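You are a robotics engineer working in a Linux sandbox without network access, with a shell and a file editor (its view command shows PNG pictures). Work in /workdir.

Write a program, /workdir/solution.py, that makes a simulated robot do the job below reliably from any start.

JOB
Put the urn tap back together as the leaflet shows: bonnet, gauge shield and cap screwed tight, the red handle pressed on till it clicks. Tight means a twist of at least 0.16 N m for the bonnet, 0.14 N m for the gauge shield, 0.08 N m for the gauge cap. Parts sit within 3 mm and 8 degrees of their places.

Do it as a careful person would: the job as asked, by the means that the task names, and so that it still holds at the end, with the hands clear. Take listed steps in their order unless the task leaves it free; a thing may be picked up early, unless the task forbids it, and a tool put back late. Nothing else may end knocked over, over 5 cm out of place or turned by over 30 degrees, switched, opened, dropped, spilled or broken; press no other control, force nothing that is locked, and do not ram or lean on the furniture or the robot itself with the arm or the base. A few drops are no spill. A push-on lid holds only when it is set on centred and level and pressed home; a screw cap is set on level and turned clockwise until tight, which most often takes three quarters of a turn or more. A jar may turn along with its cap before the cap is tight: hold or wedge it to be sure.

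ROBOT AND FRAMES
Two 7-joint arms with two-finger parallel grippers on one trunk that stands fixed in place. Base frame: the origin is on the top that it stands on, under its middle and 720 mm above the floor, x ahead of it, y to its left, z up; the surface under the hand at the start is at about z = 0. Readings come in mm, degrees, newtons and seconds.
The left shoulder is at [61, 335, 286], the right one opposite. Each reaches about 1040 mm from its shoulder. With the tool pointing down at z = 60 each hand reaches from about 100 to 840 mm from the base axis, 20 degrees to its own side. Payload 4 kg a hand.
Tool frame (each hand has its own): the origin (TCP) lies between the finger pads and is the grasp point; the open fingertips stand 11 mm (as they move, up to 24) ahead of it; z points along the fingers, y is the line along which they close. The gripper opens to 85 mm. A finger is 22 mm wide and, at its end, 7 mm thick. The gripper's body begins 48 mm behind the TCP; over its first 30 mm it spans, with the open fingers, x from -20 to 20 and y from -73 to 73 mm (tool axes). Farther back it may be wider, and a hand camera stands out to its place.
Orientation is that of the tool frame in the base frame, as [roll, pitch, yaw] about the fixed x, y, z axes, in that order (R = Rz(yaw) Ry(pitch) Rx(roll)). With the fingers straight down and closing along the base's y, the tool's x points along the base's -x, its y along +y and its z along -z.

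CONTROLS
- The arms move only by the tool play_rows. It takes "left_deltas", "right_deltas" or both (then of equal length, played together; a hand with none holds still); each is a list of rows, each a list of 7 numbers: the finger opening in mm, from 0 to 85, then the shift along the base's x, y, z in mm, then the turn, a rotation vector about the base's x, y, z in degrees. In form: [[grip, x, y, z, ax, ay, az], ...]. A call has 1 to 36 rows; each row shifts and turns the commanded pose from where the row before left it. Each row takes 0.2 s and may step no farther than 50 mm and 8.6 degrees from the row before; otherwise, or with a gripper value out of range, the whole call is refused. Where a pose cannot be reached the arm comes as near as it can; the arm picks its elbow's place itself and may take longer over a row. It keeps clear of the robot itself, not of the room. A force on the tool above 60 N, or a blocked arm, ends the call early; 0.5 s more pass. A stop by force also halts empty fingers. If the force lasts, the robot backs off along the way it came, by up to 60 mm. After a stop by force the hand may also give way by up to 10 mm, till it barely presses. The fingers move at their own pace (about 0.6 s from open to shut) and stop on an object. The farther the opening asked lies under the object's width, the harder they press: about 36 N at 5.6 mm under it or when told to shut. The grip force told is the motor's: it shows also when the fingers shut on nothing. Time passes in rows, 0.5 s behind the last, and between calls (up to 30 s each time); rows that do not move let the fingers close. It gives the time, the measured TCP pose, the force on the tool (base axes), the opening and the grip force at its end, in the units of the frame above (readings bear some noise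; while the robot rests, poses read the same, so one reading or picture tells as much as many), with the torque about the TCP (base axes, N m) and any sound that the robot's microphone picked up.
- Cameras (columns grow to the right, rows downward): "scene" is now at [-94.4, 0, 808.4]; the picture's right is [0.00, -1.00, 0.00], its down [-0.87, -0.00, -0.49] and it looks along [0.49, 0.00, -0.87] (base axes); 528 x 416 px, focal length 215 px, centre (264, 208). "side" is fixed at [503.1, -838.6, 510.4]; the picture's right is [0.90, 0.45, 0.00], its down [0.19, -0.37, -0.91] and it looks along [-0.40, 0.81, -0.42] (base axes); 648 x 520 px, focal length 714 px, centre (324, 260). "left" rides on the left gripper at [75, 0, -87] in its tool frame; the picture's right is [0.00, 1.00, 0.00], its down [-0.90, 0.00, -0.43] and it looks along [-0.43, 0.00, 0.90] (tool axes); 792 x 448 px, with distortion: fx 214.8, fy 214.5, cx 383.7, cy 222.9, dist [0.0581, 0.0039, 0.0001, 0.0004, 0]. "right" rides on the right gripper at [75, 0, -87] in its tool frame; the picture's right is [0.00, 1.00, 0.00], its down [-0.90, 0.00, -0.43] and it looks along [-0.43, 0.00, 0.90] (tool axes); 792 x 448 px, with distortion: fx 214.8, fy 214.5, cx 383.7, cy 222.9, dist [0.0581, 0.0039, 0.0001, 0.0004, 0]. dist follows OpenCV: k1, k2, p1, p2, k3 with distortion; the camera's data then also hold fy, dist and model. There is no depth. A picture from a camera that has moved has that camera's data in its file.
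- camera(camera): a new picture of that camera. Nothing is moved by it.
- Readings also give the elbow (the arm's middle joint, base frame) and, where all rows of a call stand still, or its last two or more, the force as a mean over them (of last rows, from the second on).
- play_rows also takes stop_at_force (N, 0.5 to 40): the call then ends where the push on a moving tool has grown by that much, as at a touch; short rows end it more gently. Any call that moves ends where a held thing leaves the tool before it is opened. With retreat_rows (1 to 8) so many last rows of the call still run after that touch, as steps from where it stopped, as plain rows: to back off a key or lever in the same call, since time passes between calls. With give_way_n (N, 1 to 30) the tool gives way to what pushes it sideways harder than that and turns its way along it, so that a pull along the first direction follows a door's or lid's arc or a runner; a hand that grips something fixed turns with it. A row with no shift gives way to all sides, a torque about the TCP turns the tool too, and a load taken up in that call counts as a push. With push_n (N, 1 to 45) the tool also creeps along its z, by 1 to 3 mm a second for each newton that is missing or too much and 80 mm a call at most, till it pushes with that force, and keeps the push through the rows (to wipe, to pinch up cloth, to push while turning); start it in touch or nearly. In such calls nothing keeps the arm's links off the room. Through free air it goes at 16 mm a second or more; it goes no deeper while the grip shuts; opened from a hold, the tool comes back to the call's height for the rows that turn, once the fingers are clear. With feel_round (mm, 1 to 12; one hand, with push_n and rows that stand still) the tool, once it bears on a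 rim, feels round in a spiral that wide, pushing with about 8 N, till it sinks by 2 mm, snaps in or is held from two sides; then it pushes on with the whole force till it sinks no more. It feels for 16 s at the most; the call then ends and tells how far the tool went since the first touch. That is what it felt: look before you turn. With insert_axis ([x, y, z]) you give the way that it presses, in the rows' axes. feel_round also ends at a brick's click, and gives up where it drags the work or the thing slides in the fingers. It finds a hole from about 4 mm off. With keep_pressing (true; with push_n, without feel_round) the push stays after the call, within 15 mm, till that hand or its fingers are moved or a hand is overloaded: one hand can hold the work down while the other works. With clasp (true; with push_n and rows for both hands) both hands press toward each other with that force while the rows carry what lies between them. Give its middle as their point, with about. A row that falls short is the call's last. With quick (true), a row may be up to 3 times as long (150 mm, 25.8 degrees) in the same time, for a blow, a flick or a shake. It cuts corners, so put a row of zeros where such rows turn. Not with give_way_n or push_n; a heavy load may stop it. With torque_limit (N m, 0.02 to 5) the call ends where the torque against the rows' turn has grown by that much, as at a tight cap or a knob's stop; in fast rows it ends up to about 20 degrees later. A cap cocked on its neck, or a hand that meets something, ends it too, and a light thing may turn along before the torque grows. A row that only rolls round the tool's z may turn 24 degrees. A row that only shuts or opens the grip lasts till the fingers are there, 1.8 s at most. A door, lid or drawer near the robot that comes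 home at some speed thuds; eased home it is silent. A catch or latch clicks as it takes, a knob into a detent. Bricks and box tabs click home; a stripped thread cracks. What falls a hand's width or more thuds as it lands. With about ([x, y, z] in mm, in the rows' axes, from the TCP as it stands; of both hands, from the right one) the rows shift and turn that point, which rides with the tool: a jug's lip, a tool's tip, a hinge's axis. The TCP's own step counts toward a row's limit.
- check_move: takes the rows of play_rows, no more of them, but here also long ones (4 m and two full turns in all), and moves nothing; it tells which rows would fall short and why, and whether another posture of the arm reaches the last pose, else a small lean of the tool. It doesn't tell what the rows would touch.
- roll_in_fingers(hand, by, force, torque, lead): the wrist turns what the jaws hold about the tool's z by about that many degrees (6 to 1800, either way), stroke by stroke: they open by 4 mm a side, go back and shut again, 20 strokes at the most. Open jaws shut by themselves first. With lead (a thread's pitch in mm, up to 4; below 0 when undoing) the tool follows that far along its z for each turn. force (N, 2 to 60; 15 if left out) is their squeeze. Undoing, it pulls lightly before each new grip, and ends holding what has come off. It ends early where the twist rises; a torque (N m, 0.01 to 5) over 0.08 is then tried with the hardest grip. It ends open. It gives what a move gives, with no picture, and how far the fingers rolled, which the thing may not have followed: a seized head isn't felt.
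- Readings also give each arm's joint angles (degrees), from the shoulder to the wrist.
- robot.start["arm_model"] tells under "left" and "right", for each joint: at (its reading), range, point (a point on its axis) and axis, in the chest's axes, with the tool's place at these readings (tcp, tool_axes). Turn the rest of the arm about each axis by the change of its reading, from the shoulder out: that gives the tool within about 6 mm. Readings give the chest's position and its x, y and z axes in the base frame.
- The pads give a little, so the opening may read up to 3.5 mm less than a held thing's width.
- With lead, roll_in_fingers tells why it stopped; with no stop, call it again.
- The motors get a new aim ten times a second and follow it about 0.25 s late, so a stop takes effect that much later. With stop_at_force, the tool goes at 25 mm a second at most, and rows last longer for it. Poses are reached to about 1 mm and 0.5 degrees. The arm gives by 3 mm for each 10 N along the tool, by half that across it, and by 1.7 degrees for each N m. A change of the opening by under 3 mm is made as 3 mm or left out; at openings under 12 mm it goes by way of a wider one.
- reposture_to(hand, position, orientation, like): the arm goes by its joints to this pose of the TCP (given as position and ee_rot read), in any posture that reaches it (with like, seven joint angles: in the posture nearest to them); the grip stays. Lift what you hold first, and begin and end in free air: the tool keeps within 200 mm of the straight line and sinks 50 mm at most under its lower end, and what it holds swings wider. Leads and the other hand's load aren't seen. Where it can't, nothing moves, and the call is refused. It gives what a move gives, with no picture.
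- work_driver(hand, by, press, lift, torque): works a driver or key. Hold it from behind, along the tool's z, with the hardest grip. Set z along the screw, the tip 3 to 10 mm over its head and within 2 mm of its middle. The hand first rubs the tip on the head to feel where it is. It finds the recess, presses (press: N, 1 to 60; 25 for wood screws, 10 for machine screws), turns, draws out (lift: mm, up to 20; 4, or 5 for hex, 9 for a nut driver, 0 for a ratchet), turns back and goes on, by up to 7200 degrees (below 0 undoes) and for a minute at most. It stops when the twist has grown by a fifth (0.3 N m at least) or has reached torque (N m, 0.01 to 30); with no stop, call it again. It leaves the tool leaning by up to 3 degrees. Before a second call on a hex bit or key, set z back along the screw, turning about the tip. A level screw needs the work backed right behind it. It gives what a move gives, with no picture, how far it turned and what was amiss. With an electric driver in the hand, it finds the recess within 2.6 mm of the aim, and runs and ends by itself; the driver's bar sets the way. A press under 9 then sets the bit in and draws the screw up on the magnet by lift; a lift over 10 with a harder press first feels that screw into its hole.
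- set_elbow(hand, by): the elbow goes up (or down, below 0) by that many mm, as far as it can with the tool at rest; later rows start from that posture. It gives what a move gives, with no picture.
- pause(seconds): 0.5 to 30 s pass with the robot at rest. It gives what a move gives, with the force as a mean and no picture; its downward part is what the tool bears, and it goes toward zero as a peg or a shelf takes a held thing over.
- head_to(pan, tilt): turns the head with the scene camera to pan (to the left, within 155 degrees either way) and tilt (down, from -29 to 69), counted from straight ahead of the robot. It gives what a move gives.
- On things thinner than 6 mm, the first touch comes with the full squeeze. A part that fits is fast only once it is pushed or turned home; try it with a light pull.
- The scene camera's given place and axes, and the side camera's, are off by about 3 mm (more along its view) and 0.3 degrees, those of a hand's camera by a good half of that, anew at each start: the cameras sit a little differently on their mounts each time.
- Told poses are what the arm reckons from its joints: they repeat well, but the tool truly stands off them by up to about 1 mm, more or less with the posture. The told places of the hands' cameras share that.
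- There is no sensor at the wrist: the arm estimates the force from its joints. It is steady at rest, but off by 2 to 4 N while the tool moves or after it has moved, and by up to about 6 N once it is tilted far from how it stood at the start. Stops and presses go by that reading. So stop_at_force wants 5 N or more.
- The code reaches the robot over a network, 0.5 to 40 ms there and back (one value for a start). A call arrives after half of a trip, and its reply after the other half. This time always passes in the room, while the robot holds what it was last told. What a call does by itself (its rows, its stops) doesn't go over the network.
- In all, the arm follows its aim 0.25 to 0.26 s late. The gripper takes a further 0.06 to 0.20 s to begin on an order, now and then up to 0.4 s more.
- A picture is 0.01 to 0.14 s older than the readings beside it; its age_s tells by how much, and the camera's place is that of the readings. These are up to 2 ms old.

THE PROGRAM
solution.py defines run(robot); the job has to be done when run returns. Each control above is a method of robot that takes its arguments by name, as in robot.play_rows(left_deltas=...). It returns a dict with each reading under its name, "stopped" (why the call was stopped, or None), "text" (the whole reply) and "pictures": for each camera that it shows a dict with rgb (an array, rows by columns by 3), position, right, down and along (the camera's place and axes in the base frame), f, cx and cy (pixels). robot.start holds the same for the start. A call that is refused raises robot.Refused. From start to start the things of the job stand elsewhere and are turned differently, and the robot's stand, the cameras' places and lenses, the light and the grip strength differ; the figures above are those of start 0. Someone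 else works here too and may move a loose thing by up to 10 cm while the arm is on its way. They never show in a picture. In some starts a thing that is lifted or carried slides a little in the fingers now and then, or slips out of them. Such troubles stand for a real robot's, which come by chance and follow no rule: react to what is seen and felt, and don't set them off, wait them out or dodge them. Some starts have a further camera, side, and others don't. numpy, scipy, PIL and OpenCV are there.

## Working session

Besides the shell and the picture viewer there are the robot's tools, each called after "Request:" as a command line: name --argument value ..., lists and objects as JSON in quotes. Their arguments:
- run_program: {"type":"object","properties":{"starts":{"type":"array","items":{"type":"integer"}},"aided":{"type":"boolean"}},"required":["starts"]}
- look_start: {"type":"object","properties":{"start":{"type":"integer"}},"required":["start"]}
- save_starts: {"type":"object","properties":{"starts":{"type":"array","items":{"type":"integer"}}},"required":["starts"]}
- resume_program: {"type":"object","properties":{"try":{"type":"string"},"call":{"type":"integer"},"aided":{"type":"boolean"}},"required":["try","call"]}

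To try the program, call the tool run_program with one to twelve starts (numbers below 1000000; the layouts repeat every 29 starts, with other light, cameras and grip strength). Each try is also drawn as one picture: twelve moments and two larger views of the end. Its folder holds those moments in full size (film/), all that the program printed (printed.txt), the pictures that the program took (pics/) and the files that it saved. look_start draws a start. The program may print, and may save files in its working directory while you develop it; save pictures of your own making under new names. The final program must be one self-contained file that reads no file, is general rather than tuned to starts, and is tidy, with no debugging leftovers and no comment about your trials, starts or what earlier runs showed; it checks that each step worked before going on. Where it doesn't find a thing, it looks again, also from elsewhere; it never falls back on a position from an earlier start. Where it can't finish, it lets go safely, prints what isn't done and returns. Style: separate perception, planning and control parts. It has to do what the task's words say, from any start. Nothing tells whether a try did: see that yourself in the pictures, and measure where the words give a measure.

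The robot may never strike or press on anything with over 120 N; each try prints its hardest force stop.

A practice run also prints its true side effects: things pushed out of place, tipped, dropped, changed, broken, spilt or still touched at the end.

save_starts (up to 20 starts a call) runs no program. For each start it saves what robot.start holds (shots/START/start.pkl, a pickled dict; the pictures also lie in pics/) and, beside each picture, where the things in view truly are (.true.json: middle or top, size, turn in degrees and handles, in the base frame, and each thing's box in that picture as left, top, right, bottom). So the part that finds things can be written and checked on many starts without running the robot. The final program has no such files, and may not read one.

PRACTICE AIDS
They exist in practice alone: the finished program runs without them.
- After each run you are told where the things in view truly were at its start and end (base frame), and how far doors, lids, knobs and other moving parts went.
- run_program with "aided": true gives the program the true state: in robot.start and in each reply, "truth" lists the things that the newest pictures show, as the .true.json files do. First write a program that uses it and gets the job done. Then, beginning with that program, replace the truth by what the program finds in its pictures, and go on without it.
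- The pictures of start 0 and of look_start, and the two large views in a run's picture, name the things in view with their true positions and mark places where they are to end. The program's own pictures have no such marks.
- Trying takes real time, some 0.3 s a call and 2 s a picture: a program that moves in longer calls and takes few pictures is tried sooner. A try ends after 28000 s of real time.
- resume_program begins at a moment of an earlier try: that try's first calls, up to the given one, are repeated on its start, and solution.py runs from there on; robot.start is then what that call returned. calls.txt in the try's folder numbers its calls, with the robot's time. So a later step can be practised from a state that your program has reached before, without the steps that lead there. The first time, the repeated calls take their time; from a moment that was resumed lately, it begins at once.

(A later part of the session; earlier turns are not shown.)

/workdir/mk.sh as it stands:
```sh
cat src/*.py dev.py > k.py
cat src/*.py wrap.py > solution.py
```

```bash
cd /workdir && cat src/m_arm.py src/p_job.py
```

```text
# ======================================================================================
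# Control
# ======================================================================================

ROW_TURN, ROWS_A_CALL = 8.4, 36
FAST, CAREFUL, SLOW = 30.0, 15.0, 3.0  # mm a row
TOUCH = 6.0  # N
LINED_UP = 0.35


def after_row(pose, row):
    return pose.shifted(row[1:4]).turned(Rotation.from_rotvec(row[4:], degrees=True).as_matrix())


class Body:
    """The robot with its newest readings."""

    def __init__(self, robot):
        self.robot, self.readings = robot, robot.start
        chest = Pose(np.array(robot.start["chest position"], float),
                     Rotation.from_matrix(np.array(robot.start["chest axes"], float).T).as_matrix())
        self.arms = {hand: Arm(self, hand, ArmModel(robot.start["arm_model"][hand], chest)) for hand in HANDS}

    def call(self, control, **arguments):
        try:
            self.readings = getattr(self.robot, control)(**arguments)
        except self.robot.Refused as refusal:
            raise Trouble(f"{control} was refused: {refusal}") from refusal
        return self.readings


class Arm:
    """One arm with its gripper and camera."""

    def __init__(self, body, hand, model):
        self.body, self.hand, self.model, self.load = body, hand, model, None
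        self.aim, self.asked_opening = self.pose, min(self.opening, 85.0)
        self.mount = camera_mount(body.robot.start["pictures"][hand], self.pose)

    def reading(self, name):
        return np.array(self.body.readings[f"{self.hand}_{name}"], float)

    @property
    def pose(self):
        return Pose(self.reading("position"), Rotation.from_euler("xyz", self.reading("ee_rot"), True).as_matrix())

    @property
    def opening(self):
        return float(self.reading("width"))

    @property
    def holds(self):
        """Whether there is something between the fingers."""
        return self.reading("grasp_force") > 0.7 and self.opening > 3

    @property
    def joints(self):
        return self.reading("joint angles")

    @property
    def twist(self):
        """Roughly how far the wrist is wound."""
        return -self.model.side * self.joints[6]

    def picture(self):
        """The hand camera's view, less what the fingers and the arms stand in front of."""
        tool = self.pose
        hulls = [tool.apply(block.corners) for block in finger_blocks(self.opening)]
        hulls += [hull for arm in self.body.arms.values() for hull in arm.model.links(arm.joints)]
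        return View(self.body.robot.camera(camera=self.hand)["pictures"][self.hand], tool @ self.mount).cover(hulls)

    def rows(self, poses):
        """Rows that lead the commanded pose to one pose each; the robot takes them in tenths."""
        rows, aim = [], self.aim
        for pose in poses:
            step = [*(pose.p - aim.p), *Rotation.from_matrix(pose.R @ aim.R.T).as_rotvec(degrees=True)]
            rows.append([self.asked_opening, *np.round(step, 1).tolist()])
            aim = after_row(aim, rows[-1])
        return rows

    def steps(self, poses, shift, spin=ROW_TURN):
        return filled([self.aim, *poses], shift, spin)[1:]

    def reaches(self, poses):
        """Whether the robot says that it can take the tool through these poses."""
        try:
            reply = self.body.robot.check_move(**{f"{self.hand}_deltas": self.rows(self.steps(poses, 4000, 90))})
        except self.body.robot.Refused:
            return False
        return "every row is in reach" in reply["text"]

    def play(self, poses, **options):
        """Lead the tool through poses, one a row; tells why it was stopped, if so."""
        false_alarms = 0
        while poses:
            rows = self.rows(poses[:ROWS_A_CALL])
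            stopped = self.body.call("play_rows", **{f"{self.hand}_deltas": rows}, **options)["stopped"]
            self.aim = self.pose if stopped else reduce(after_row, rows, self.aim)
            if self.load and not self.holds:
                self.load = None
                raise Trouble("it has slipped out of the fingers")
            if not stopped:
                poses = poses[ROWS_A_CALL:]
            elif "left the tool" in stopped and false_alarms < 3:  # a soft part has given a little
                false_alarms += 1
                poses = self.steps(poses[np.argmin([sum(self.aim.gap(pose)) for pose in poses]):], FAST + 1)
            else:
                return stopped
        return None

    def move(self, *poses, shift=CAREFUL, rest=0):
        """Go through poses in free air."""
        for steps in (self.steps(poses, shift) + [poses[-1]] * rest, [poses[-1]] * 5):
            if stopped := self.play(steps):
                raise Trouble(stopped)
            distance, angle = self.pose.gap(poses[-1])
            if distance < 3 and angle < 2:
                return
        self.play(self.steps([self.pose], CAREFUL))
        raise Trouble("the hand fell short of where it was sent")

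    def creep(self, by):
        """Shift the tool slowly; tells whether it got there without touching anything."""
        return not self.play(self.steps([self.aim.shifted(by)], SLOW), stop_at_force=TOUCH)

    def line_up(self, goal, point):
        """Bring a point of the tool down to a place, so that it keeps its line when it goes on down.

        A joint that reverses jumps a little, so the last steps have to be straight ones.
        """
        for _ in range(4):
            self.move(self.aim.shifted(goal + 9 * Z - self.pose.apply(point)), shift=2 * SLOW)
            straight = 0
            for height in np.arange(7.5, -1, -1.5):
                off = goal + height * Z - self.pose.apply(point)
                straight = (straight + 1) * (np.linalg.norm(off * LEVEL) < LINED_UP)
                if not self.creep(off * (Z if straight else Z + 0.6 * LEVEL)):
                    return False
            if straight and level_distance(goal, self.pose.apply(point)) < 1.3 * LINED_UP:
                break
        return True

    def set_opening(self, opening):
        self.asked_opening = float(min(opening, 85.0))
        self.play([self.aim])

    def let_go(self, opening):
        self.load = None
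        self.set_opening(opening)

    def feel_in(self):
        """Push lightly and feel round till the load sinks into its place."""
        self.play([self.aim] * 3, push_n=10, feel_round=3)
        self.aim = self.pose

    def press_till_click(self):
        """Press down, harder step by step, and ease off again; tells whether a click was heard."""
        for _ in range(18):
            stopped = self.play([self.aim.shifted(-depth * Z) for depth in (0.8, 1.5, 1.5, 1.5)])
            clicked = any(word in str(self.body.readings.get("heard", "")) for word in ("snap", "click"))
            if clicked or stopped or self.reading("wrist_force")[2] > 50:
                break
        self.play(self.steps([self.aim.at_height(self.pose.p[2])], SLOW))
        return clicked

    def roll(self, degrees, torque):
        """Turn what is between the fingers along a thread; tells whether that torque was reached, and after what turn."""
        self.load = None
        reply = self.body.call("roll_in_fingers", hand=self.hand, by=degrees, force=30, torque=torque, lead=2)
        self.aim, self.asked_opening = self.pose, self.opening
        return "torque" in (reply["stopped"] or ""), abs(reply.get("fingers rolled", degrees))

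    def usual_posture(self, pose):
        return self.model.solve(pose.p[None], pose.R[None])[0][0]

    def reposture(self, pose):
        """Go by the joints to a pose, and into the usual posture for it."""
        self.body.call("reposture_to", hand=self.hand, position=pose.p.tolist(), like=self.usual_posture(pose).tolist(),
                       orientation=Rotation.from_matrix(pose.R).as_euler("xyz", degrees=True).tolist())
        self.aim = self.pose


# ======================================================================================
# The job
# ======================================================================================

TRIES_A_STEP, MOVES_A_FETCH, PLANS_A_CHOICE = 8, 7, 25
NUDGES = ((0, 0), (0, 0), (0.8, 0), (-0.8, 0), (0, 0.8), (0, -0.8))  # of the aim, along the tool's x and y


class Assembler:
    """Carries out the leaflet's steps, with one arm at work and the other parked."""

    def __init__(self, robot):
        self.arms = Body(robot).arms
        self.scene = Scene([arm.model.foot for arm in self.arms.values()])
        self.planner = Planner(self.scene, {hand: arm.model for hand, arm in self.arms.items()})
        self.arm = None  # the one that is not parked

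    # ---- getting about

    def routes(self, arm, goal):
        return self.planner.routes(arm.hand, arm.aim, arm.twist, goal, hand_points(arm.opening, arm.load),
                                   lowest=0 if arm.load else 190)

    @staticmethod
    def follow(arm, legs):
        for leg, shift in zip(legs, (CAREFUL, FAST, CAREFUL)):
            if max(arm.aim.gap(leg[-1])) > 0.5:
                arm.move(*leg, shift=shift, rest=int(leg is legs[-1] or max(leg[-1].gap(legs[-1][-1])) < 0.5))

    def park(self, arm):
        """Take an arm out of the way, high and to its own side."""
        goal = arm.model.station(*PARK)
        high = arm.aim.at_height(max(arm.aim.p[2], goal.p[2] + 40))
        ways = [*islice(self.routes(arm, goal), 0, 12, 3)] if self.scene.clutter is not None else []
        ways.append([[high], arm.model.arc(high, goal, arm.twist), [goal]])
        if legs := next((legs for legs in ways if arm.reaches(sum(legs, []))), None):
            self.follow(arm, legs)
        else:
            arm.move(high)
            arm.reposture(goal.at_height(high.p[2]))
        if abs(arm.joints - arm.usual_posture(arm.aim)).max() > 30:
            arm.reposture(arm.aim)
        self.arm = None

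    def begin(self, plans):
        """Go to the first pose of the first plan that an arm can carry out, and return that plan, or None."""
        for plan in islice(plans, PLANS_A_CHOICE):
            arm = self.arms[plan.hand]
            if self.arm not in (None, arm):
                self.park(self.arm)
            if not arm.load and abs(arm.opening - plan.opening) > 3:
                arm.set_opening(plan.opening)
            legs = next(self.routes(arm, plan.poses[0]), None)
            if legs and arm.reaches(sum(legs, []) + plan.poses[1:]):
                self.arm = arm
                self.follow(arm, legs)
                return plan
        return None

    # ---- looking

    def survey(self, name):
        """Look over the whole table, from further places too if the part or the tap is not seen."""
        if self.arm:
            self.park(self.arm)
        views = []
        for stations in SURVEYS:
            for arm in self.arms.values():
                self.arm = arm
                arm.set_opening(85)
                for station in stations:
                    way = arm.model.arc(arm.aim, arm.model.station(*station), arm.twist)
                    if arm.reaches(way):
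                        arm.move(*way, shift=FAST, rest=1)
                        views.append(arm.picture())
                self.park(arm)
            self.scene.survey(views)
            if name in self.scene.loose:
                return
        raise Trouble("it is not to be seen" if self.scene.tap else "the tap is not to be seen")

    def loaded_picture(self):
        """Take a picture, make sure in it that the held part has not slid, and return what else it shows."""
        arm, view = self.arm, self.arm.picture()
        if self.scene.sight_load(arm.load, view, arm.pose, arm.opening) > 2:
            raise Trouble("it has slid in the fingers")
        return view.cover(arm.load.kind.shape.placed(arm.pose @ arm.load.pose))

    # ---- handling parts

    def take(self, name, plan):
        """Look twice at a part and take it as planned; tells whether it was still where the plan has it."""
        arm, kind, views = self.arm, PARTS[name], []
        part = self.scene.loose[name] = plan.part
        for poses in ([], plan.poses[1:3]):
            if poses:
                arm.move(*(part @ plan.part.inverse() @ pose for pose in poses), rest=1)
            views.append(arm.picture())
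            self.scene.sight(name, views)
            part = self.scene.loose.get(name)
            if not part or part.gap(plan.part)[0] > 4 or angle_between(part.axis, plan.part.axis) > 5:
                return False
        near, grip, lifted, out = (part @ plan.part.inverse() @ pose for pose in plan.poses[2:])
        arm.move(near)
        if not arm.creep(grip.p - near.p):
            raise Trouble("the fingers met something on their way to it")
        arm.set_opening(kind.squeeze)
        del self.scene.loose[name]
        if not (arm.holds and kind.width - 5 < arm.opening < kind.girth + 2.5):
            raise Trouble("the fingers did not close on it")
        held = arm.pose.inverse() @ part
        held = held.turned(swing(held.axis, held.axis * [1, 0, 1]))
        arm.load = Load(name, Pose(held.p * [1, 0, 1], held.R))
        arm.move(lifted, shift=2 * SLOW)
        arm.move(out, rest=1)
        return True

    def set_down(self, inserters):
        """Put the held part on a free spot, upright if the grip allows."""
        arm, load = self.arm, self.arm.load
        self.scene.sight_load(load, arm.picture(), arm.pose, arm.opening)
        plan = self.begin(self.planner.set_downs(arm.hand, arm.aim, load, arm.opening, inserters))
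        if not plan:
            raise Trouble("there is no place to put it down")
        planned = load.pose
        self.scene.sight_load(load, arm.picture(), arm.pose, arm.opening)
        down = plan.poses[1] @ planned @ load.pose.inverse()
        down = down.shifted(max(1 - down.apply(hand_points(arm.opening))[:, 2].min(), 0) * Z)
        arm.move(down.shifted(20 * Z))
        arm.creep(-20.3 * Z)
        arm.let_go(plan.opening)
        self.scene.loose[load.name] = plan.part
        arm.move(arm.aim.backed(STAND_OFF + 10), shift=3 * SLOW)

    def fetch(self, step, inserters):
        """Get a part into a hand that reaches the tap, upright and held from straight above."""
        for _ in range(MOVES_A_FETCH):
            if step.part not in self.scene.loose:
                self.survey(step.part)
            part = self.scene.loose[step.part]
            direct = self.begin(self.planner.takes(step.part, part, inserters, direct=True))
            plan = direct or self.begin(self.planner.takes(step.part, part, HANDS, direct=False))
            if not plan:
                raise Trouble("no hand can get at it")
            if self.take(step.part, plan):
                if direct:
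                    return
                self.set_down(inserters)
        raise Trouble("it could not be got into a good grip")

    def lower(self, step, plan, nudge):
        """Sight the held part's place and lower the part until it rests there; tells whether it went in."""
        arm = self.arm
        views = [self.loaded_picture()]
        arm.move(*plan.poses[1:3], rest=1)
        views.append(self.loaded_picture())
        meets, rests = self.scene.sight_target(step, views)
        meets, underside = meets + arm.aim.R @ [*nudge, 0], arm.load.pose.p

        def height():
            return arm.pose.apply(underside)[2]

        def sink(by):
            goal = height() + by[2]
            for _ in range(2):
                if arm.creep(by * LEVEL + (goal - height()) * Z) or height() < rests[2] + 1.2:
                    return True
                if not step.torque:
                    break
                arm.feel_in()
                by = 0 * by
            return height() < goal + 1.2

        arm.move(arm.aim.shifted((meets - arm.pose.apply(underside)) * LEVEL))
        if not arm.line_up(meets + 2.5 * Z, underside):
            return False
        if step.centred and not (sink(-6 * Z) and sink(rests + (step.centred - step.rests) * Z - arm.pose.apply(underside))):
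            return False
        sink((rests[2] - 2 * bool(step.torque) - height()) * Z)
        self.loaded_picture()
        return height() < rests[2] + 2.5

    def insert(self, step, nudges):
        """Bring the held part into its place, with a slightly different aim after each miss."""
        arm = self.arm
        for nudge in islice(nudges, len(NUDGES)):
            plan = self.begin(self.planner.insertions(step, arm.hand, arm.load))
            if not plan:
                raise Trouble("the hand does not reach its place")
            if self.lower(step, plan, nudge):
                return
            arm.move(arm.aim.at_height(plan.poses[2].p[2]), shift=2 * SLOW)
        raise Trouble("it does not go in")

    def screw_tight(self, step):
        """Screw the part down till the twist is reached, and again to be sure that it no longer gives."""
        arm = self.arm
        for _ in range(6):
            tight, turned = arm.roll(400, step.torque)
            if tight and turned < 20:
                return
        raise Trouble("it does not get tight")

    def inspect(self, step):
        """Draw the hand back and make sure that the part sits in its place."""
        arm, points = self.arm, hand_points(self.arm.opening)
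        top = self.scene.tap.p[2] + max(step.clears, step.home + PARTS[step.part].height) + 15
        arm.move(arm.aim.at_height(top + 10 + fingertips(arm.opening)), rest=1)
        views = [arm.picture()]
        looks = [self.planner.overhead(arm.aim.turned(turn(Z, yaw)), points, 12) for yaw in (0, 45, -45, 90, -90)]
        if self.begin(Plan(arm.hand, [look], 0, arm.opening) for look in looks if look):
            views.append(arm.picture())
        if not self.scene.sight_fitted(step, views):
            raise Trouble("it does not sit in its place")

    def assemble(self, step, nudges):
        """One try at one step of the leaflet."""
        inserters = [hand for hand in HANDS if self.planner.insertions(step, hand)]
        if not inserters:
            raise Trouble("no hand reaches its place")
        self.fetch(step, inserters)
        self.insert(step, nudges)
        if step.torque:
            self.screw_tight(step)
        elif step.clicks and not self.arm.press_till_click():
            raise Trouble("it does not click")
        else:
            self.arm.let_go(self.arm.opening + 10)
        self.inspect(step)

    def recover(self, step):
        """Get the hand clear after trouble, and put down what it still holds."""
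        arm = self.arm
        if not arm:
            return
        if not arm.load:
            arm.set_opening(max(arm.opening, PARTS[step.part].girth + 12))
        arm.move(arm.aim.backed(STAND_OFF))
        if arm.load:
            self.set_down([hand for hand in HANDS if self.planner.insertions(step, hand)] or HANDS)

    def carry_out(self, step):
        """Try a step until it is done; tells whether it is."""
        nudges, troubled = cycle(NUDGES), False
        for _ in range(TRIES_A_STEP):
            try:
                if troubled:
                    self.recover(step)
                self.assemble(step, nudges)
                return True
            except Trouble as trouble:
                print(f"{PARTS[step.part].label}: {trouble}")
                troubled = True
        return False

    def run(self):
        for arm in self.arms.values():
            self.park(arm)
        self.survey(STEPS[0].part)
        for number, step in enumerate(STEPS):
            if not self.carry_out(step):
                print("Not done:", ", ".join(PARTS[left.part].label for left in STEPS[number:]))
                break
        if self.arm:
            self.park(self.arm)


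def run(robot):
    Assembler(robot).run()
```

```bash
cd /workdir && cat src/d_view.py src/e_fit.py src/f_colour.py
```

```text
# ======================================================================================
# Perception
# ======================================================================================


class View:
    """A picture with the pinhole camera that took it."""

    def __init__(self, picture, pose=None):
        self.rgb = np.asarray(picture["rgb"], np.uint8)
        self.pose = pose or self.told_pose(picture)
        self.focal = np.array([picture["f"], picture.get("fy", picture["f"])], float)
        self.centre = np.array([picture["cx"], picture["cy"]], float) - 0.5
        self.dist = np.array(picture.get("dist", np.zeros(5)), float)
        self.cache = {}
        self.covered = np.zeros(self.rgb.shape[:2], np.uint8)

    @staticmethod
    def told_pose(picture):
        axes = np.column_stack([picture["right"], picture["down"], picture["along"]])
        return Pose(np.array(picture["position"], float), Rotation.from_matrix(axes).as_matrix())

    def project(self, points):
        """Pixels of points; those behind the camera or far off its axis land outside the picture."""
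        c = self.pose.local(points)
        x, y = np.moveaxis(np.clip(c[..., :2] / np.maximum(c[..., 2:], 1e-3), -4, 4), -1, 0)
        k1, k2, p1, p2, k3 = self.dist
        r2 = x * x + y * y
        grow = 1 + r2 * (k1 + r2 * (k2 + r2 * k3))
        bent = np.stack([x * grow + 2 * p1 * x * y + p2 * (r2 + 2 * x * x),
                         y * grow + 2 * p2 * x * y + p1 * (r2 + 2 * y * y)], -1)
        return np.where(c[..., 2:] > 1, bent * self.focal + self.centre, -1e3)

    def rays(self, pixels):
        matrix = np.array([[self.focal[0], 0, self.centre[0]], [0, self.focal[1], self.centre[1]], [0, 0, 1]])
        flat = cv2.undistortPointsIter(np.asarray(pixels, float).reshape(-1, 1, 2), matrix, self.dist, None, None,
                                       (cv2.TERM_CRITERIA_COUNT, 30, 0))[:, 0]
        return unit(np.column_stack([flat, np.ones(len(flat))]) @ self.pose.R.T)

    def on_level(self, pixels, z):
        """Where the rays of pixels meet the level z."""
        rays = self.rays(pixels)
        return self.pose.p + rays * (z - self.pose.p[2]) / np.minimum(rays[:, 2:], -1e-3)

    def sees(self, pixels, border=3):
        return ((pixels > border) & (pixels < np.array(self.rgb.shape[1::-1]) - 1 - border)).all(-1)

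    def draw(self, mask, hulls):
        """Fill the outlines of convex pieces into a mask."""
        for hull in hulls:
            pixels = self.project(hull)
            pixels = pixels[pixels[:, 0] > -999]
            if len(pixels) > 2:
                cv2.fillConvexPoly(mask, cv2.convexHull(np.round(pixels * 8).astype(np.int32)), 1, shift=3)
        return mask

    def cover(self, hulls):
        """The same view, less what these convex pieces stand in front of."""
        view = copy(self)
        view.covered = self.covered | cv2.dilate(self.draw(np.zeros_like(self.covered), hulls), np.ones((5, 5)))
        return view

    def seen_from(self, frame):
        """The same view, with the camera's pose given in another frame."""
        view = copy(self)
        view.pose = frame.inverse() @ self.pose
        return view

    def open_at(self, pixels):
        """Whether pixels are in the picture and not covered."""
        inside = self.sees(pixels)
        column, row = np.moveaxis(np.round(pixels * inside[..., None]).astype(int), -1, 0)
        return inside & (self.covered[row, column] == 0)

    def shows(self, points):
        return self.open_at(self.project(points))

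    def normals(self, points, tangents):
        """Pixels of edge points, and the edges' normals in the picture."""
        pixels = self.project(points)
        along = unit(self.project(points + 0.2 * tangents) - pixels)
        return pixels, along[:, ::-1] * [1, -1]

    def steepness(self, pixels, normals):
        """How fast the colour changes across edges at pixels (any shape that ends in points by 2)."""
        if "slopes" not in self.cache:
            smooth = cv2.GaussianBlur(self.rgb.astype(np.float32), (0, 0), 0.6)
            self.cache["slopes"] = [cv2.Scharr(smooth, cv2.CV_32F, *order) / 32 for order in ((1, 0), (0, 1))]
        grid = pixels.reshape(-1, len(normals), 2).astype(np.float32)
        dx, dy = (cv2.remap(slope, grid, None, cv2.INTER_CUBIC) for slope in self.cache["slopes"])
        across = np.linalg.norm(dx * normals[:, :1] + dy * normals[:, 1:], axis=-1)
        along = np.linalg.norm(dx * normals[:, 1:] - dy * normals[:, :1], axis=-1)
        return np.maximum(across - 0.5 * along, 0).reshape(pixels.shape[:-1])

    def nearest_edges(self, pixels, normals, reach):
        """How far along its normal the picture's edge lies from each pixel, and how clear it is (0 to 1)."""
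        steps = np.arange(-reach - 0.25, reach + 0.3, 0.25)
        steep = self.steepness(pixels + steps[:, None, None] * normals, normals)
        before, here, after = steep[:-2], steep[1:-1], steep[2:]
        peaks = np.where((here >= before) & (here > after), here, 0)
        best = (np.sqrt(peaks) * np.exp(-0.5 * (steps[1:-1, None] / reach) ** 2)).argmax(0), np.arange(len(pixels))
        bend = np.maximum(2 * here[best] - before[best] - after[best], 1e-6)
        offsets = steps[1:-1][best[0]] + 0.125 * np.clip((after[best] - before[best]) / bend, -1, 1)
        return offsets, np.clip((peaks[best] - 3) / 12, 0, 1)


@dataclass
class Match:
    """A fitted pose, and how well the pictures bear it out."""
    pose: Pose
    score: float = 0.0  # the share of the shape's edges that are seen
    edges: int = 0  # how many edge points were looked for
    colour: float = 0.0  # the share of its silhouette that has its colour
    footprint: float = 0.0  # how well its patch on the table's map stands out

    @property
    def evidence(self):
        return self.edges * (self.score - 0.35)

    @property
    def convincing(self):
        return self.score > 0.27 and self.colour > 0.25


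def fit(shape, guess, views, spread, pivot=np.zeros(3), axes=np.eye(3), reaches=(4, 3, 2, 1.5, 1.2, 1.2)):
    """Move a shape until its edges lie on those in the pictures.

    spread tells how far the guess may be off: three shifts along axes, and three turns about them at the shape's pivot.
    """
    centre, state = guess.apply(pivot), np.zeros(6)
    spread = np.maximum(np.array(spread, float), 1e-3)
    pose, score = guess, 0.0
    for reach in reaches:
        slopes, offsets, clarity = [], [], []
        for view in views:
            points, tangents = shape.edges(pose.local(view.pose.p))
            wanted = view.shows(pose.apply(points))
            if wanted.sum() < 6:
                continue
            points = pose.apply(points[wanted])
            pixels, normals = view.normals(points, tangents[wanted] @ pose.R.T)
            offset, clear = view.nearest_edges(pixels, normals, reach)
            push = np.column_stack([((view.project(points + 0.1 * a) - pixels) * normals).sum(1) / 0.1 for a in axes.T])
            lever = np.radians((points - pose.apply(pivot)) @ axes)
            slopes.append(np.hstack([push, np.cross(lever, push)]))
            offsets.append(offset)
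            clarity.append(clear)
        if not slopes:
            return Match(guess)
        slopes, offsets, clarity = np.vstack(slopes), np.concatenate(offsets), np.concatenate(clarity)
        step, noise = np.zeros(6), 0.25 ** 2 * max(len(offsets) / 25, 1)
        for _ in range(4):
            weights = clarity / (1 + ((offsets - slopes @ step) / max(reach / 3, 0.4)) ** 2) ** 2 / noise
            step = np.linalg.solve(slopes.T @ (slopes * weights[:, None]) + np.diag(spread ** -2),
                                   slopes.T @ (weights * offsets) - state / spread ** 2)
        state += step
        spin = Rotation.from_rotvec(np.radians(axes @ state[3:])).as_matrix()
        pose = guess.turned(spin, centre).shifted(axes @ state[:3])
        score = np.mean((abs(offsets - slopes @ step) < 0.7) * np.minimum(2 * clarity, 1))
    return Match(pose, score, len(offsets))


def shift_search(shape, guesses, views, shifts):
    """The guess, with one of the shifts added, whose edges lie best on those in the pictures."""
    best, found = -1.0, guesses[0]
    for guess in guesses:
        total, count = np.zeros((2, len(shifts)))
        for view in views:
            points, tangents = (a[::len(a) // 140 + 1] for a in shape.edges(guess.local(view.pose.p)))
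            if len(points) < 6:
                continue
            _, normals = view.normals(guess.apply(points), tangents @ guess.R.T)
            pixels = view.project(guess.apply(points) + shifts[:, None])
            shown = view.open_at(pixels)
            total += (np.sqrt(np.minimum(view.steepness(pixels, normals), 16)) * shown).sum(1)
            count += shown.sum(1)
        merit = total / (count + 0.15 * count.max() + 1)
        if merit.max() > best:
            best, found = merit.max(), guess.shifted(shifts[merit.argmax()])
    return found


def level_shifts(reach, step):
    steps = np.arange(-int(reach / step), int(reach / step) + 1) * step
    shifts = np.array([[x, y, 0] for x in steps for y in steps])
    return shifts[np.linalg.norm(shifts, axis=1) <= reach]


def camera_mount(picture, tool):
    """Where a hand's camera sits on its tool, from the outline of the open fingers in its picture."""
    view = View(picture, tool.inverse() @ View.told_pose(picture))
    edges = joined(line_samples(a * side, b * side, np.linalg.norm(b - a) / 8.5)
                   for a, b in FINGER_EDGES for side in ([1, 1, 1], [1, -1, 1]))
    outline = SimpleNamespace(edges=lambda eye: edges)
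    shifts = np.mgrid[-5:6, -5:6, -5:6].reshape(3, -1).T
    _, normals = view.normals(*edges)
    sharp = np.minimum(view.steepness(view.project(edges[0] + shifts[:, None]), normals), 20).mean(1)
    match = fit(outline, at(*shifts[sharp.argmax()]), [view], [3, 3, 3, 0.15, 0.15, 0.15], pivot=view.pose.p,
                reaches=(3, 2, 1.5, 1.5))
    return match.pose.inverse() @ view.pose


def ramp(values, low, high):
    return np.clip((values - low) / (high - low), 0, 1)


def tints(view):
    """Red and blue over green, and lightness, of each pixel: logarithms, counted from those of the green mat."""
    logs = np.log(cv2.GaussianBlur(view.rgb.astype(np.float32), (0, 0), 0.7) + 8)
    tint = np.dstack([logs[..., 0] - logs[..., 1], logs[..., 2] - logs[..., 1], logs[..., 1]])
    sample = tint[::3, ::3].reshape(-1, 3)
    green = -sample[:, :2].mean(1)
    sample = sample[(green > 0.08) & (green < 0.3) & (abs(sample[:, 0] - sample[:, 1]) < 0.35) & (sample[:, 2] > 4.3)]
    if len(sample) < 50:
        return tint - np.float32([-0.12, -0.18, 4.95])
    counts, *bins = np.histogram2d(sample[:, 0], sample[:, 1], 40, [[-0.5, 0.3]] * 2)
    peak = np.unravel_index(ndimage.gaussian_filter(counts, 1).argmax(), counts.shape)
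    near = np.hypot(*(sample[:, :2] - [bins[0][peak[0]], bins[1][peak[1]]]).T) < 0.08
    return tint - np.median(sample[near], 0)


def likeness(view, colour):
    """How well each pixel fits a colour, from 0 to 1."""
    if "tints" not in view.cache:
        view.cache["tints"] = tints(view)
    if colour not in view.cache:
        red, blue, light = np.moveaxis(view.cache["tints"], -1, 0)
        strength, hue = np.hypot(red, blue), np.degrees(np.arctan2(blue, red))
        grey = ramp(np.hypot(red - 0.17, blue - 0.08), 0.22, 0.12) * ramp(strength, 0.06, 0.13)
        if colour in HUES:
            middle, spread, least = HUES[colour]
            like = ramp(abs(wrap(hue - middle)), 1.4 * spread, spread) * ramp(strength, 0.6 * least, least)
        elif colour == "mat":
            like = (strength < 0.09) & (light > -0.7)
        elif colour == "bare":
            wood = (np.hypot(red - 0.36, blue + 0.1) < 0.14) & (abs(light) < 0.6)
            like = np.maximum(likeness(view, "mat"), cv2.morphologyEx(np.uint8(wood), cv2.MORPH_OPEN, np.ones((9, 9))))
        else:
            like = dict(black=grey * ramp(light, -0.25, -0.55), white=grey * ramp(light, -0.05, 0.15),
                        metal=np.maximum(grey * ramp(light, -1.0, -0.5), ramp(light, 0.25, 0.45) * (strength < 0.35)),
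                        glass=ramp(light - cv2.medianBlur(np.uint8(np.clip(light * 100 + 128, 0, 255)), 41) / 100 + 1.28,
                                   0.02, 0.08) * (strength < 0.2))[colour]
        view.cache[colour] = np.float32(like)
    return view.cache[colour]


HUES = dict(blue=(140, 14, 0.35), green=(220, 20, 0.35), red=(4, 13, 0.55), orange=(-40, 14, 0.5),
            yellow=(-70, 11, 0.45), navy=(100, 25, 0.25))  # hue, its spread, least strength


def sampled(view, colour, points):
    """Likeness to a colour where points appear, and whether they do."""
    pixels = view.project(points).astype(np.float32)
    flat = pixels.reshape(-1, pixels.shape[-2], 2)
    shown = cv2.remap(1 - view.covered, flat, None, cv2.INTER_NEAREST).reshape(pixels.shape[:-1]) > 0
    return cv2.remap(likeness(view, colour), flat, None, cv2.INTER_LINEAR).reshape(shown.shape) * shown, shown


CELL = 2.5
GROUND = np.moveaxis(np.mgrid[-130:650:CELL, -620:720:CELL, 0:1], 0, -1)[:, :, 0]


def cell_of(points):
    """Row and column in a map of the table."""
    cells = np.round((np.asarray(points)[..., :2] - GROUND[0, 0, :2]) / CELL).astype(int)
    return tuple(np.moveaxis(np.clip(cells, 0, np.array(GROUND.shape[:2]) - 1), -1, 0))


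def colour_map(views, colour, level):
    """A map of the table: how much the views agree that there is this colour at this height."""
    total, weights = 0.0, 1e-9
    for view in views:
        like, shown = sampled(view, colour, GROUND + level * Z)
        weight = shown * (300 / np.linalg.norm(GROUND - view.pose.p, axis=-1)) ** 4
        total, weights = total + like * weight, weights + weight
    return np.float32(total / weights)


def bare_map(views, level):
    """A map of the table: 1 where some view sees bare table through this height, 0 where none does, a half where unseen."""
    bare, shown = np.any([np.array(sampled(view, "bare", GROUND + level * Z)) > 0.5 for view in views], axis=0)
    return np.float32(np.where(shown, bare, 0.5))
```

```bash
cd /workdir && cat src/g_find.py; cat rec.py tr.sh ed.py t22.py
```

```text
def tilt_of(pose):
    """0 for an upright thing, 90 for one that lies, 180 for one upside down."""
    return 90 * round(angle_between(pose.axis, Z) / 90)


def yaw_of(pose):
    return bearing(pose.axis if tilt_of(pose) == 90 else pose.R[:, 0])


def postures(kind):
    """The ways in which a thing can rest on the table: its tilt, and whether it is turned end for end."""
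    if kind is TAP or kind is BLOCK:
        return [(0, 0)] + [(0, 180)] * (kind is BLOCK)
    return [(0, 0), (90, 0)] + [(90, 180), (180, 0)] * (not kind.two_ended)


def silhouette_colour(kind, pose, views):
    """How well a thing in this pose would have its colour in the pictures."""
    shares = []
    for view in views:
        mask = view.draw(np.zeros_like(view.covered), kind.shape.placed(pose)) > view.covered
        if mask.any():
            shares.append(likeness(view, kind.colour)[mask].mean())
    return np.mean(shares) if shares else 0.0


def footprint_peaks(kind, tilt, views, favour, count=4):
    """Places and yaws where a patch of a thing's colour, as large as its footprint, has bare table round it."""
    def mean_over(mask, values):
        return cv2.filter2D(values, -1, np.float32(mask / mask.sum()), borderType=cv2.BORDER_CONSTANT)

    corners = kind.resting(tilt).apply(kind.shape.corners)
    level = min(kind.level, 0.7 * corners[:, 2].max())
    patch, bare = colour_map(views, kind.colour, level), bare_map(views, 0.6 * level)
    outline = cv2.convexHull(np.float32(corners[:, :2]))[:, 0]
    reach = int(np.hypot(*outline.T).max() / CELL) + 8
    responses, yaws = [], [0] if kind.round and tilt != 90 else np.arange(0, 360 if kind is TAP else 180, 10)
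    for yaw in yaws:
        inside = np.zeros((2 * reach + 1,) * 2, np.uint8)
        cells = outline @ turn(Z, yaw)[:2, :2].T / CELL + reach
        cv2.fillConvexPoly(inside, np.int32(cells[:, ::-1] * 8), 1, shift=3)
        near, far = (cv2.dilate(inside, np.ones((n, n))) for n in (7, 13))
        contrast = mean_over(inside, patch) - mean_over(near - inside, patch)
        responses.append(contrast * (0.1 + mean_over(far - near, bare) ** 2))
    response, which, peaks = favour * np.max(responses, 0), np.argmax(responses, 0), []
    least = max(0.04, 0.3 * response.max())
    while len(peaks) < count and response.max() > least:
        cell = np.unravel_index(response.argmax(), response.shape)
        peaks.append((GROUND[cell], yaws[which[cell]], response[cell]))
        response[level_distance(GROUND, GROUND[cell]) < min(reach * CELL, 60)] = 0
    return peaks


def nearest_views(views, place, count=3):
    seeing = [view for view in views if view.shows(place[None])[0]]
    return sorted(seeing, key=lambda view: np.linalg.norm(view.pose.p - place))[:count]


def settle(kind, guess, views, reach, turns):
    """Fit a thing that rests on the table, from a guess that may be off by reach and turned by up to turns."""
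    middle = guess.apply(kind.middle)
    views = nearest_views(views, middle)
    if not views:
        return Match(guess)
    if kind.round and tilt_of(guess) != 90:
        turns = 0.0
    pixel = np.linalg.norm(views[0].pose.p - middle) / views[0].focal[0]
    guesses = [guess.turned(turn(Z, yaw), middle) for yaw in np.linspace(-turns, turns, 2 * int(0.8 * turns ** 0.5) + 1)]
    guess = shift_search(kind.shape, guesses, views, level_shifts(reach, max(pixel, reach / 10)))
    match = fit(kind.shape, guess, views, (3, 3, 0.5, 0, 0, min(turns, 5)), kind.middle, reaches=(2, 1.5, 1.2, 1.2))
    match.colour = silhouette_colour(kind, match.pose, views)
    return match


def candidates(kind, views, favour):
    """Matches for a thing anywhere on the table; favour is a map of how likely each place is."""
    matches, peaks = [], {}
    for tilt, flip in postures(kind):
        if tilt not in peaks:
            peaks[tilt] = footprint_peaks(kind, tilt, views, favour)
        for place, yaw, response in peaks[tilt]:
            matches.append(settle(kind, kind.resting(tilt, place, yaw + flip), views, 8, 8 if kind.long else 30))
            matches[-1].footprint = response * (0.7 if tilt and not kind.long else 1)
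    return [match for match in matches if match.convincing]


def close_match(kind, believed, views):
    """The best match near a believed pose, in whichever posture the thing may have been mistaken for that."""
    lies, matches = tilt_of(believed) == 90, []
    for tilt, flip in postures(kind):
        if (tilt == 90) == lies or not kind.long:
            guess = kind.resting(tilt, believed.apply(kind.middle), yaw_of(believed) + flip)
            matches.append(settle(kind, guess, views, 10, 8 if kind.long else 90))
            matches[-1].score += 0.03 * (angle_between(guess.axis, believed.axis) < 30)
    return max(matches, key=lambda match: match.score * match.colour ** 0.5)


ROOM_CELL, ROOM_MOST = 2 * CELL, 60.0


def clutter_heights(views, occupied):
    """A map of how high unknown things may stand.

    Navy plates are stands with a post on them; large pale things are leaflets, which slope up and away.
    """
    def patches(colour, least, size):
        mask = ndimage.binary_closing(occupied & (colour_map(views, colour, 0) > least), np.ones((5, 5)))
        return ndimage.binary_opening(ndimage.binary_fill_holes(mask), np.ones((size, size)))

    occupied = ndimage.binary_opening(ndimage.binary_fill_holes(occupied), np.ones((4, 4)))
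    leaflets = ndimage.binary_dilation(patches("white", 0.3, 36), iterations=8) & occupied
    slopes = np.minimum(10 + 1.4 * CELL * np.cumsum(leaflets, 0), 280) * leaflets
    return np.max([45 * occupied, 180 * patches("navy", 0.15, 24), slopes], axis=0)


class Scene:
    """What is believed to stand where."""

    def __init__(self, feet):
        self.fixed = [(MAST, at())] + [(ARM_FOOT, Pose(foot)) for foot in feet]
        self.tap = self.block = None
        self.free = self.clutter = None  # a map of the free mat, and a grid of distances from unknown things
        self.loose, self.fitted = {}, {}  # poses of the parts that are not yet in the tap, and of those that are
        self.ruled_out = []  # parts, each with a place where a close look showed something else

    def assembly(self, but=None):
        """Shapes and poses of the tap and of what is in it."""
        parts = [(PARTS[name].shape, pose) for name, pose in self.fitted.items() if name != but]
        return [(TAP.shape, self.tap)] + parts if self.tap else []

    def things(self, but=None):
        """Shapes and poses of all that is known."""
        parts = [(PARTS[name].shape, pose) for name, pose in self.loose.items() if name != but]
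        return self.fixed + self.assembly(but) + parts + [(BLOCK.shape, self.block)] * bool(self.block)

    def apart(self, views, but=None):
        """The views, less what the known things stand in front of."""
        hulls = [hull for shape, pose in self.things(but) for hull in shape.placed(pose)]
        return [view.cover(hulls) for view in views]

    def in_tap(self, shape, pose, but=None):
        """A shape less the edges that the tap and its parts hide when it has this pose."""
        for other, place in self.assembly(but):
            if other is not shape:
                shape = shape.behind(other, pose.inverse() @ place)
        return shape

    def room(self, points, but=None):
        """How far points are from the nearest thing, up to ROOM_MOST."""
        cells = np.moveaxis((points - GROUND[0, 0]) / ROOM_CELL, -1, 0)
        room = np.minimum(ndimage.map_coordinates(self.clutter, cells, order=1, mode="nearest"), ROOM_MOST)
        for shape, pose in self.things(but):
            corners = pose.apply(shape.corners)
            near = ((points > corners.min(0) - ROOM_MOST) & (points < corners.max(0) + ROOM_MOST)).all(-1)
            if near.any():
                room[near] = np.minimum(room[near], shape.distance(pose.local(points[near])))
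        return room

    def survey(self, views):
        """Find anew, in pictures of the whole table, all that is loose on it."""
        self.loose, self.block = {}, None
        self.tap = self.tap or self.search(TAP, views, 250 * X)
        if not self.tap:
            return
        self.block = self.search(BLOCK, views, self.tap.p)
        for name in PARTS:
            if name not in self.fitted:
                self.find(name, views, self.tap.p)
        views = self.apart(views)
        bare = bare_map(views, 0) * (colour_map(views, "white", 0) < 0.8)
        self.free = (bare == 1) & (colour_map(views, "mat", 0) > 0.2)
        heights = ndimage.maximum_filter(clutter_heights(views, bare == 0), 2)[::2, ::2, None]
        self.clutter = (ndimage.distance_transform_edt(np.arange(0, 345, ROOM_CELL) >= heights) - 1) * ROOM_CELL

    def search(self, kind, views, near):
        """The likeliest pose of a thing on the table, or None."""
        favour = 1 / (1 + (level_distance(GROUND, near) / 520) ** 4)
        for other, place in self.ruled_out:
            favour[level_distance(GROUND, place) < 20] *= 0.3 if other is kind else 1
        matches = candidates(kind, self.apart(views), favour)
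        return max(matches, key=lambda match: match.score * match.colour * match.footprint).pose if matches else None

    def find(self, name, views, near):
        """Search the pictures for a part."""
        pose = name == "tube" and self.tube_in_block(views) or self.search(PARTS[name], views, near)
        if pose:
            self.loose[name] = pose

    def tube_in_block(self, views):
        """The tube's pose if it stands in the draining block, else None."""
        if not self.block:
            return None
        guess = self.block @ TUBE_IN_BLOCK
        shape = PARTS["tube"].shape.only(lambda points, eye: points[:, 2] > 40)
        match = fit(shape, guess, nearest_views(views, guess.p + 90 * Z), (0.6, 0.6, 0.3, 0.5, 0.5, 0), reaches=(2, 1.5, 1.2))
        return match.pose if match.score > 0.08 else None

    def sight(self, name, views):
        """Correct a loose part's pose from close pictures; forget it if the last of them does not show it."""
        kind, believed, newest = PARTS[name], self.loose.pop(name), views[-1:]
        if name == "tube" and self.block and level_distance(believed.p, self.block.p) < 30 and not tilt_of(believed):
            block, self.block = self.block, None
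            match = settle(BLOCK, block, self.apart(newest), 6, 4)
            if match.convincing:
                self.block = fit(BLOCK.shape, match.pose, self.apart(views), (2, 2, 1, 0, 0, 2)).pose
            else:
                self.block = self.search(BLOCK, newest, block.p)
            self.find(name, views, believed.p)
        elif believed.p[2] > 50:
            match = self.match_in_tap(name, believed, views)
            if match.convincing:
                self.loose[name] = match.pose
        elif (match := close_match(kind, believed, self.apart(newest))).convincing:
            self.loose[name] = match.pose
            if len(views) > 1 and match.pose.gap(believed)[0] < 4:
                spread = (2, 2, 1, 0, 0, 3 * (tilt_of(believed) == 90 or not kind.round))
                self.loose[name] = fit(kind.shape, believed, self.apart(views, name), spread, kind.middle).pose
        else:
            self.ruled_out.append((kind, believed.apply(kind.middle)))
            self.find(name, newest, believed.p)

    def match_in_tap(self, name, guess, views):
        """The best match for a part on its way into the tap, which may sit higher or lower than guessed."""
        kind, views = PARTS[name], nearest_views(views, guess.apply(PARTS[name].middle))
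        shape = self.in_tap(kind.shape, guess, name)
        shifts = np.vstack([level_shifts(min(3 + z / 2, 7), 1) + z * Z for z in range(-2, 18)])
        match = fit(shape, shift_search(shape, [guess], views, shifts), views, (1, 1, 1.5, 2, 2, 4 * (not kind.round)),
                    kind.middle, reaches=(2, 1.5, 1.2))
        match.colour = silhouette_colour(kind, match.pose, views)
        return match

    def sight_fitted(self, step, views):
        """Note where a part is that was let go over its place; tells whether it sits there."""
        home = self.tap @ at(step.x, 0, step.home)
        match = self.match_in_tap(step.part, home, views)
        off = home.local(match.pose.p)
        if match.convincing and off[2] < 2.5 and np.hypot(*off[:2]) < 3:
            self.fitted[step.part] = home
        elif match.convincing:
            self.loose[step.part] = match.pose
        return step.part in self.fitted

    def sight_target(self, step, views):
        """Where a part's underside has to be as it first meets something, and where as it comes to rest."""
        shape = self.in_tap(TAP.shape, self.tap)
        guess = shift_search(shape, [self.tap], views, level_shifts(4, 0.8))
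        self.tap = tap = fit(shape, guess, views, (2, 2, 1.5, 0.15, 0.15, 1), [step.x, 0, 60], reaches=(2, 1.5, 1.2)).pose
        rim = shape.only(lambda points, eye: (level_distance(points, step.x * X) < 16) & (points[:, 2] > 50))
        tap = fit(rim, tap, views, (0.7, 0.7, 0.3, 0, 0, 0), reaches=(1.5, 1.2)).pose
        meets, rests = tap.apply([[step.x, 0, step.meets], [step.x, 0, step.rests]])
        if step.over:
            kind, guess = PARTS[step.over], tap @ at(step.x, 0, step_of(step.over).home)
            top = self.in_tap(kind.shape, guess, step.over).only(lambda points, eye: points[:, 2] > kind.height - 12)
            guess = shift_search(top, [guess], views, level_shifts(1.5 + kind.height / 12, 0.5))
            place = fit(top, guess, views, (1, 1, 0.4, 0, 0, 0), reaches=(1.5, 1.2, 1.2)).pose.p
            meets = place * LEVEL + meets[2] * Z
        return meets, rests if step.centred else meets * LEVEL + rests[2] * Z

    def sight_load(self, load, view, tool, opening):
        """Correct the pose of a part in the fingers from a picture; tells how far it has slid in them."""
        held, kind, view = load.pose, load.kind, view.seen_from(tool)
        shape = self.in_tap(kind.shape, tool @ held).finer()
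        if kind.soft:
            shape = shape.only(lambda points, eye: abs(held.apply(points)[:, 1]) < 0.3 * opening)
        pads, down = fingertips(opening) * Z, -tool.R[2]
        there = fit(shape, held, [view], (0.2, 0.1, 0.2, 0.1, 0.2, 0), held.local(pads), reaches=(1.5, 1.2))
        guesses = [held.turned(turn(Y, angle), pads) for angle in (np.arange(-12, 13, 3) if kind.long else [0])]
        guess = shift_search(shape, guesses, [view], np.outer(np.arange(-16, 16.1, 0.5), down))
        moved = fit(shape, guess, [view], (0.2, 0.1, 1, 0.1, 2, 0), guess.local(pads), reaches=(2, 1.5, 1.2))
        if moved.score > there.score + 0.1 and moved.evidence > there.evidence:
            load.pose = moved.pose
        return np.linalg.norm(load.pose.apply(kind.shape.corners) - held.apply(kind.shape.corners), axis=1).max()
from k import *
class Rec:
    def __init__(s,run,start=None):
        d=glob.glob(f'runs/{int(run):03d}_start{"*" if start is None else start}')[0]; s.dir=d
        s.__dict__.update(pickle.load(open(d+'/rec.pkl','rb')))
        st=s.start; chest=Pose(np.array(st["chest position"],float),Rotation.from_matrix(np.array(st["chest axes"],float).T).as_matrix())
        s.A={h:ArmModel(st['arm_model'][h],chest) for h in HANDS}; s.views={}
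    def pic(s,i):
        p=dict(s.pics[i]); p['rgb']=cv2.imdecode(p['rgb'],1); return p
    def un(s,x):
        if isinstance(x,tuple):
            if x[0]=='view':
                if x[1] not in s.views: s.views[x[1]]=View(s.pic(x[1]))
                v=copy(s.views[x[1]]); v.pose=Pose(x[2],x[3]); v.covered=cv2.imdecode(x[4],0); v.index=x[1]; return v
            if x[0]=='pose': return Pose(x[1],x[2])
            if x[0]=='load': return Load(x[1],s.un(x[2]))
            if x[0]=='step': return step_of(x[1])
            if x[0]=='kind': return next(k for k in [TAP,BLOCK,*PARTS.values()] if k.label==x[1])
            if x[0]=='match': return Match(s.un(x[1]),x[2],0,x[3])
        if isinstance(x,list): return [s.un(a) for a in x]
        if isinstance(x,dict): return {a:s.un(b) for a,b in x.items()}
        return x
    def event(s,i):
        e=s.events[i]; sc=Scene([s.A[h].foot for h in HANDS]); sc.__dict__.update(s.un(e['state']))
        for o in s.events[:i+1]:
            if 'maps' in o: sc.free,sc.clutter=o['maps'][0],o['maps'][1].astype(float)
        return sc,s.un(e['args']),e
def edgepts(shape,pose,v):
    p,_=shape.edges(pose.local(v.pose.p)); return pose.apply(p)
def truepose(name,e):
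    t=e['truth'].get(PARTS[name].label); return t and np.array(t['centre'])
#!/bin/sh
# tr.sh run start : events only
f=$(ls -d runs/$(printf %03d $1)_start${2:-*})/trace.txt
grep -E "TROUBLE|SIGHT|MATCH|>>|REFUSED|check_move|roll|stopped|thud|snap|push_n|SURVEY" $f | cut -c1-${3:-190}
def sub(f,a,b,n=1):
    f=f if '/' in f or f.endswith('.py') else __import__('glob').glob(f'src/{f}_*.py')[0]
    s=open(f).read(); assert s.count(a)>=1,(f,a); open(f,'w').write(s.replace(a,b) if n==0 else s.replace(a,b,n))
def between(f,a,b,new):
    """replace from the start of a up to (not including) b; b None = end of file"""
    f=__import__('glob').glob(f'src/{f}_*.py')[0]
    s=open(f).read(); i=s.index(a); j=s.index(b,i) if b else len(s); open(f,'w').write(s[:i]+new+s[j:])
from surv import *
st=pickle.load(open('shots/0/start.pkl','rb')); A=models(st)
def scene(s):
    sc=Scene([A[h].foot for h in HANDS]); sc.__dict__.update(pickle.load(open(f'v/scene{s}.pkl','rb'))); return sc
def desc(p):
    g=p.poses[3] if len(p.poses)>3 else p.poses[1]; pol=A[p.hand].polar(g)
    return '%s c%.1f d%.0f tw%.0f l%.0f'%(p.hand[0],p.cost,pol[1],pol[5],angle_between(g.axis,-Z))
if __name__=='__main__':
  for s in map(int,sys.argv[1:]):
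    sc=scene(s); P=Planner(sc,A); print('START',s)
    for step in STEPS:
        t=time.time(); n=step.part
        I={h:P.insertions(step,h) for h in HANDS}; ins=[h for h in HANDS if I[h]]
        out=n+' ins:'+','.join(desc(I[h][0]) for h in ins)
        for it in range(3):
            D=P.takes(n,sc.loose[n],ins,True)
            if D: out+=' | direct(%d) '%len(D)+desc(D[0]); break
            D=P.takes(n,sc.loose[n],HANDS,False)
            if not D: out+=' | NONE'; break
            p=D[0]; out+=' | take(%d) '%len(D)+desc(p)
            load=Load(n,p.poses[3].inverse()@p.part); del sc.loose[n]
            q=next(P.set_downs(p.hand,p.poses[5],load,PARTS[n].girth,ins),None)
            if not q: out+=' NO SETDOWN'; break
            out+=' down '+desc(q)+' %s t%d'%(q.part.p[:2].round(),tilt_of(q.part)); sc.loose[n]=q.part
        sc.loose.pop(n,None); sc.fitted[n]=sc.tap@at(step.x,0,step.home)
        print('  %.1fs'%(time.time()-t),out)
```

View /workdir/start0/pics/000_scene.png

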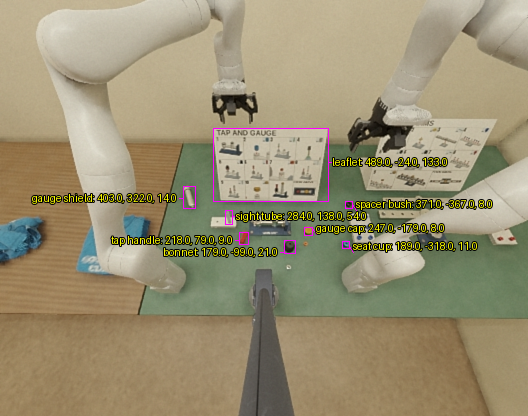

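```bash
cd /workdir && sh mk.sh && python -c "import solution"
```

```text
(no output)
```

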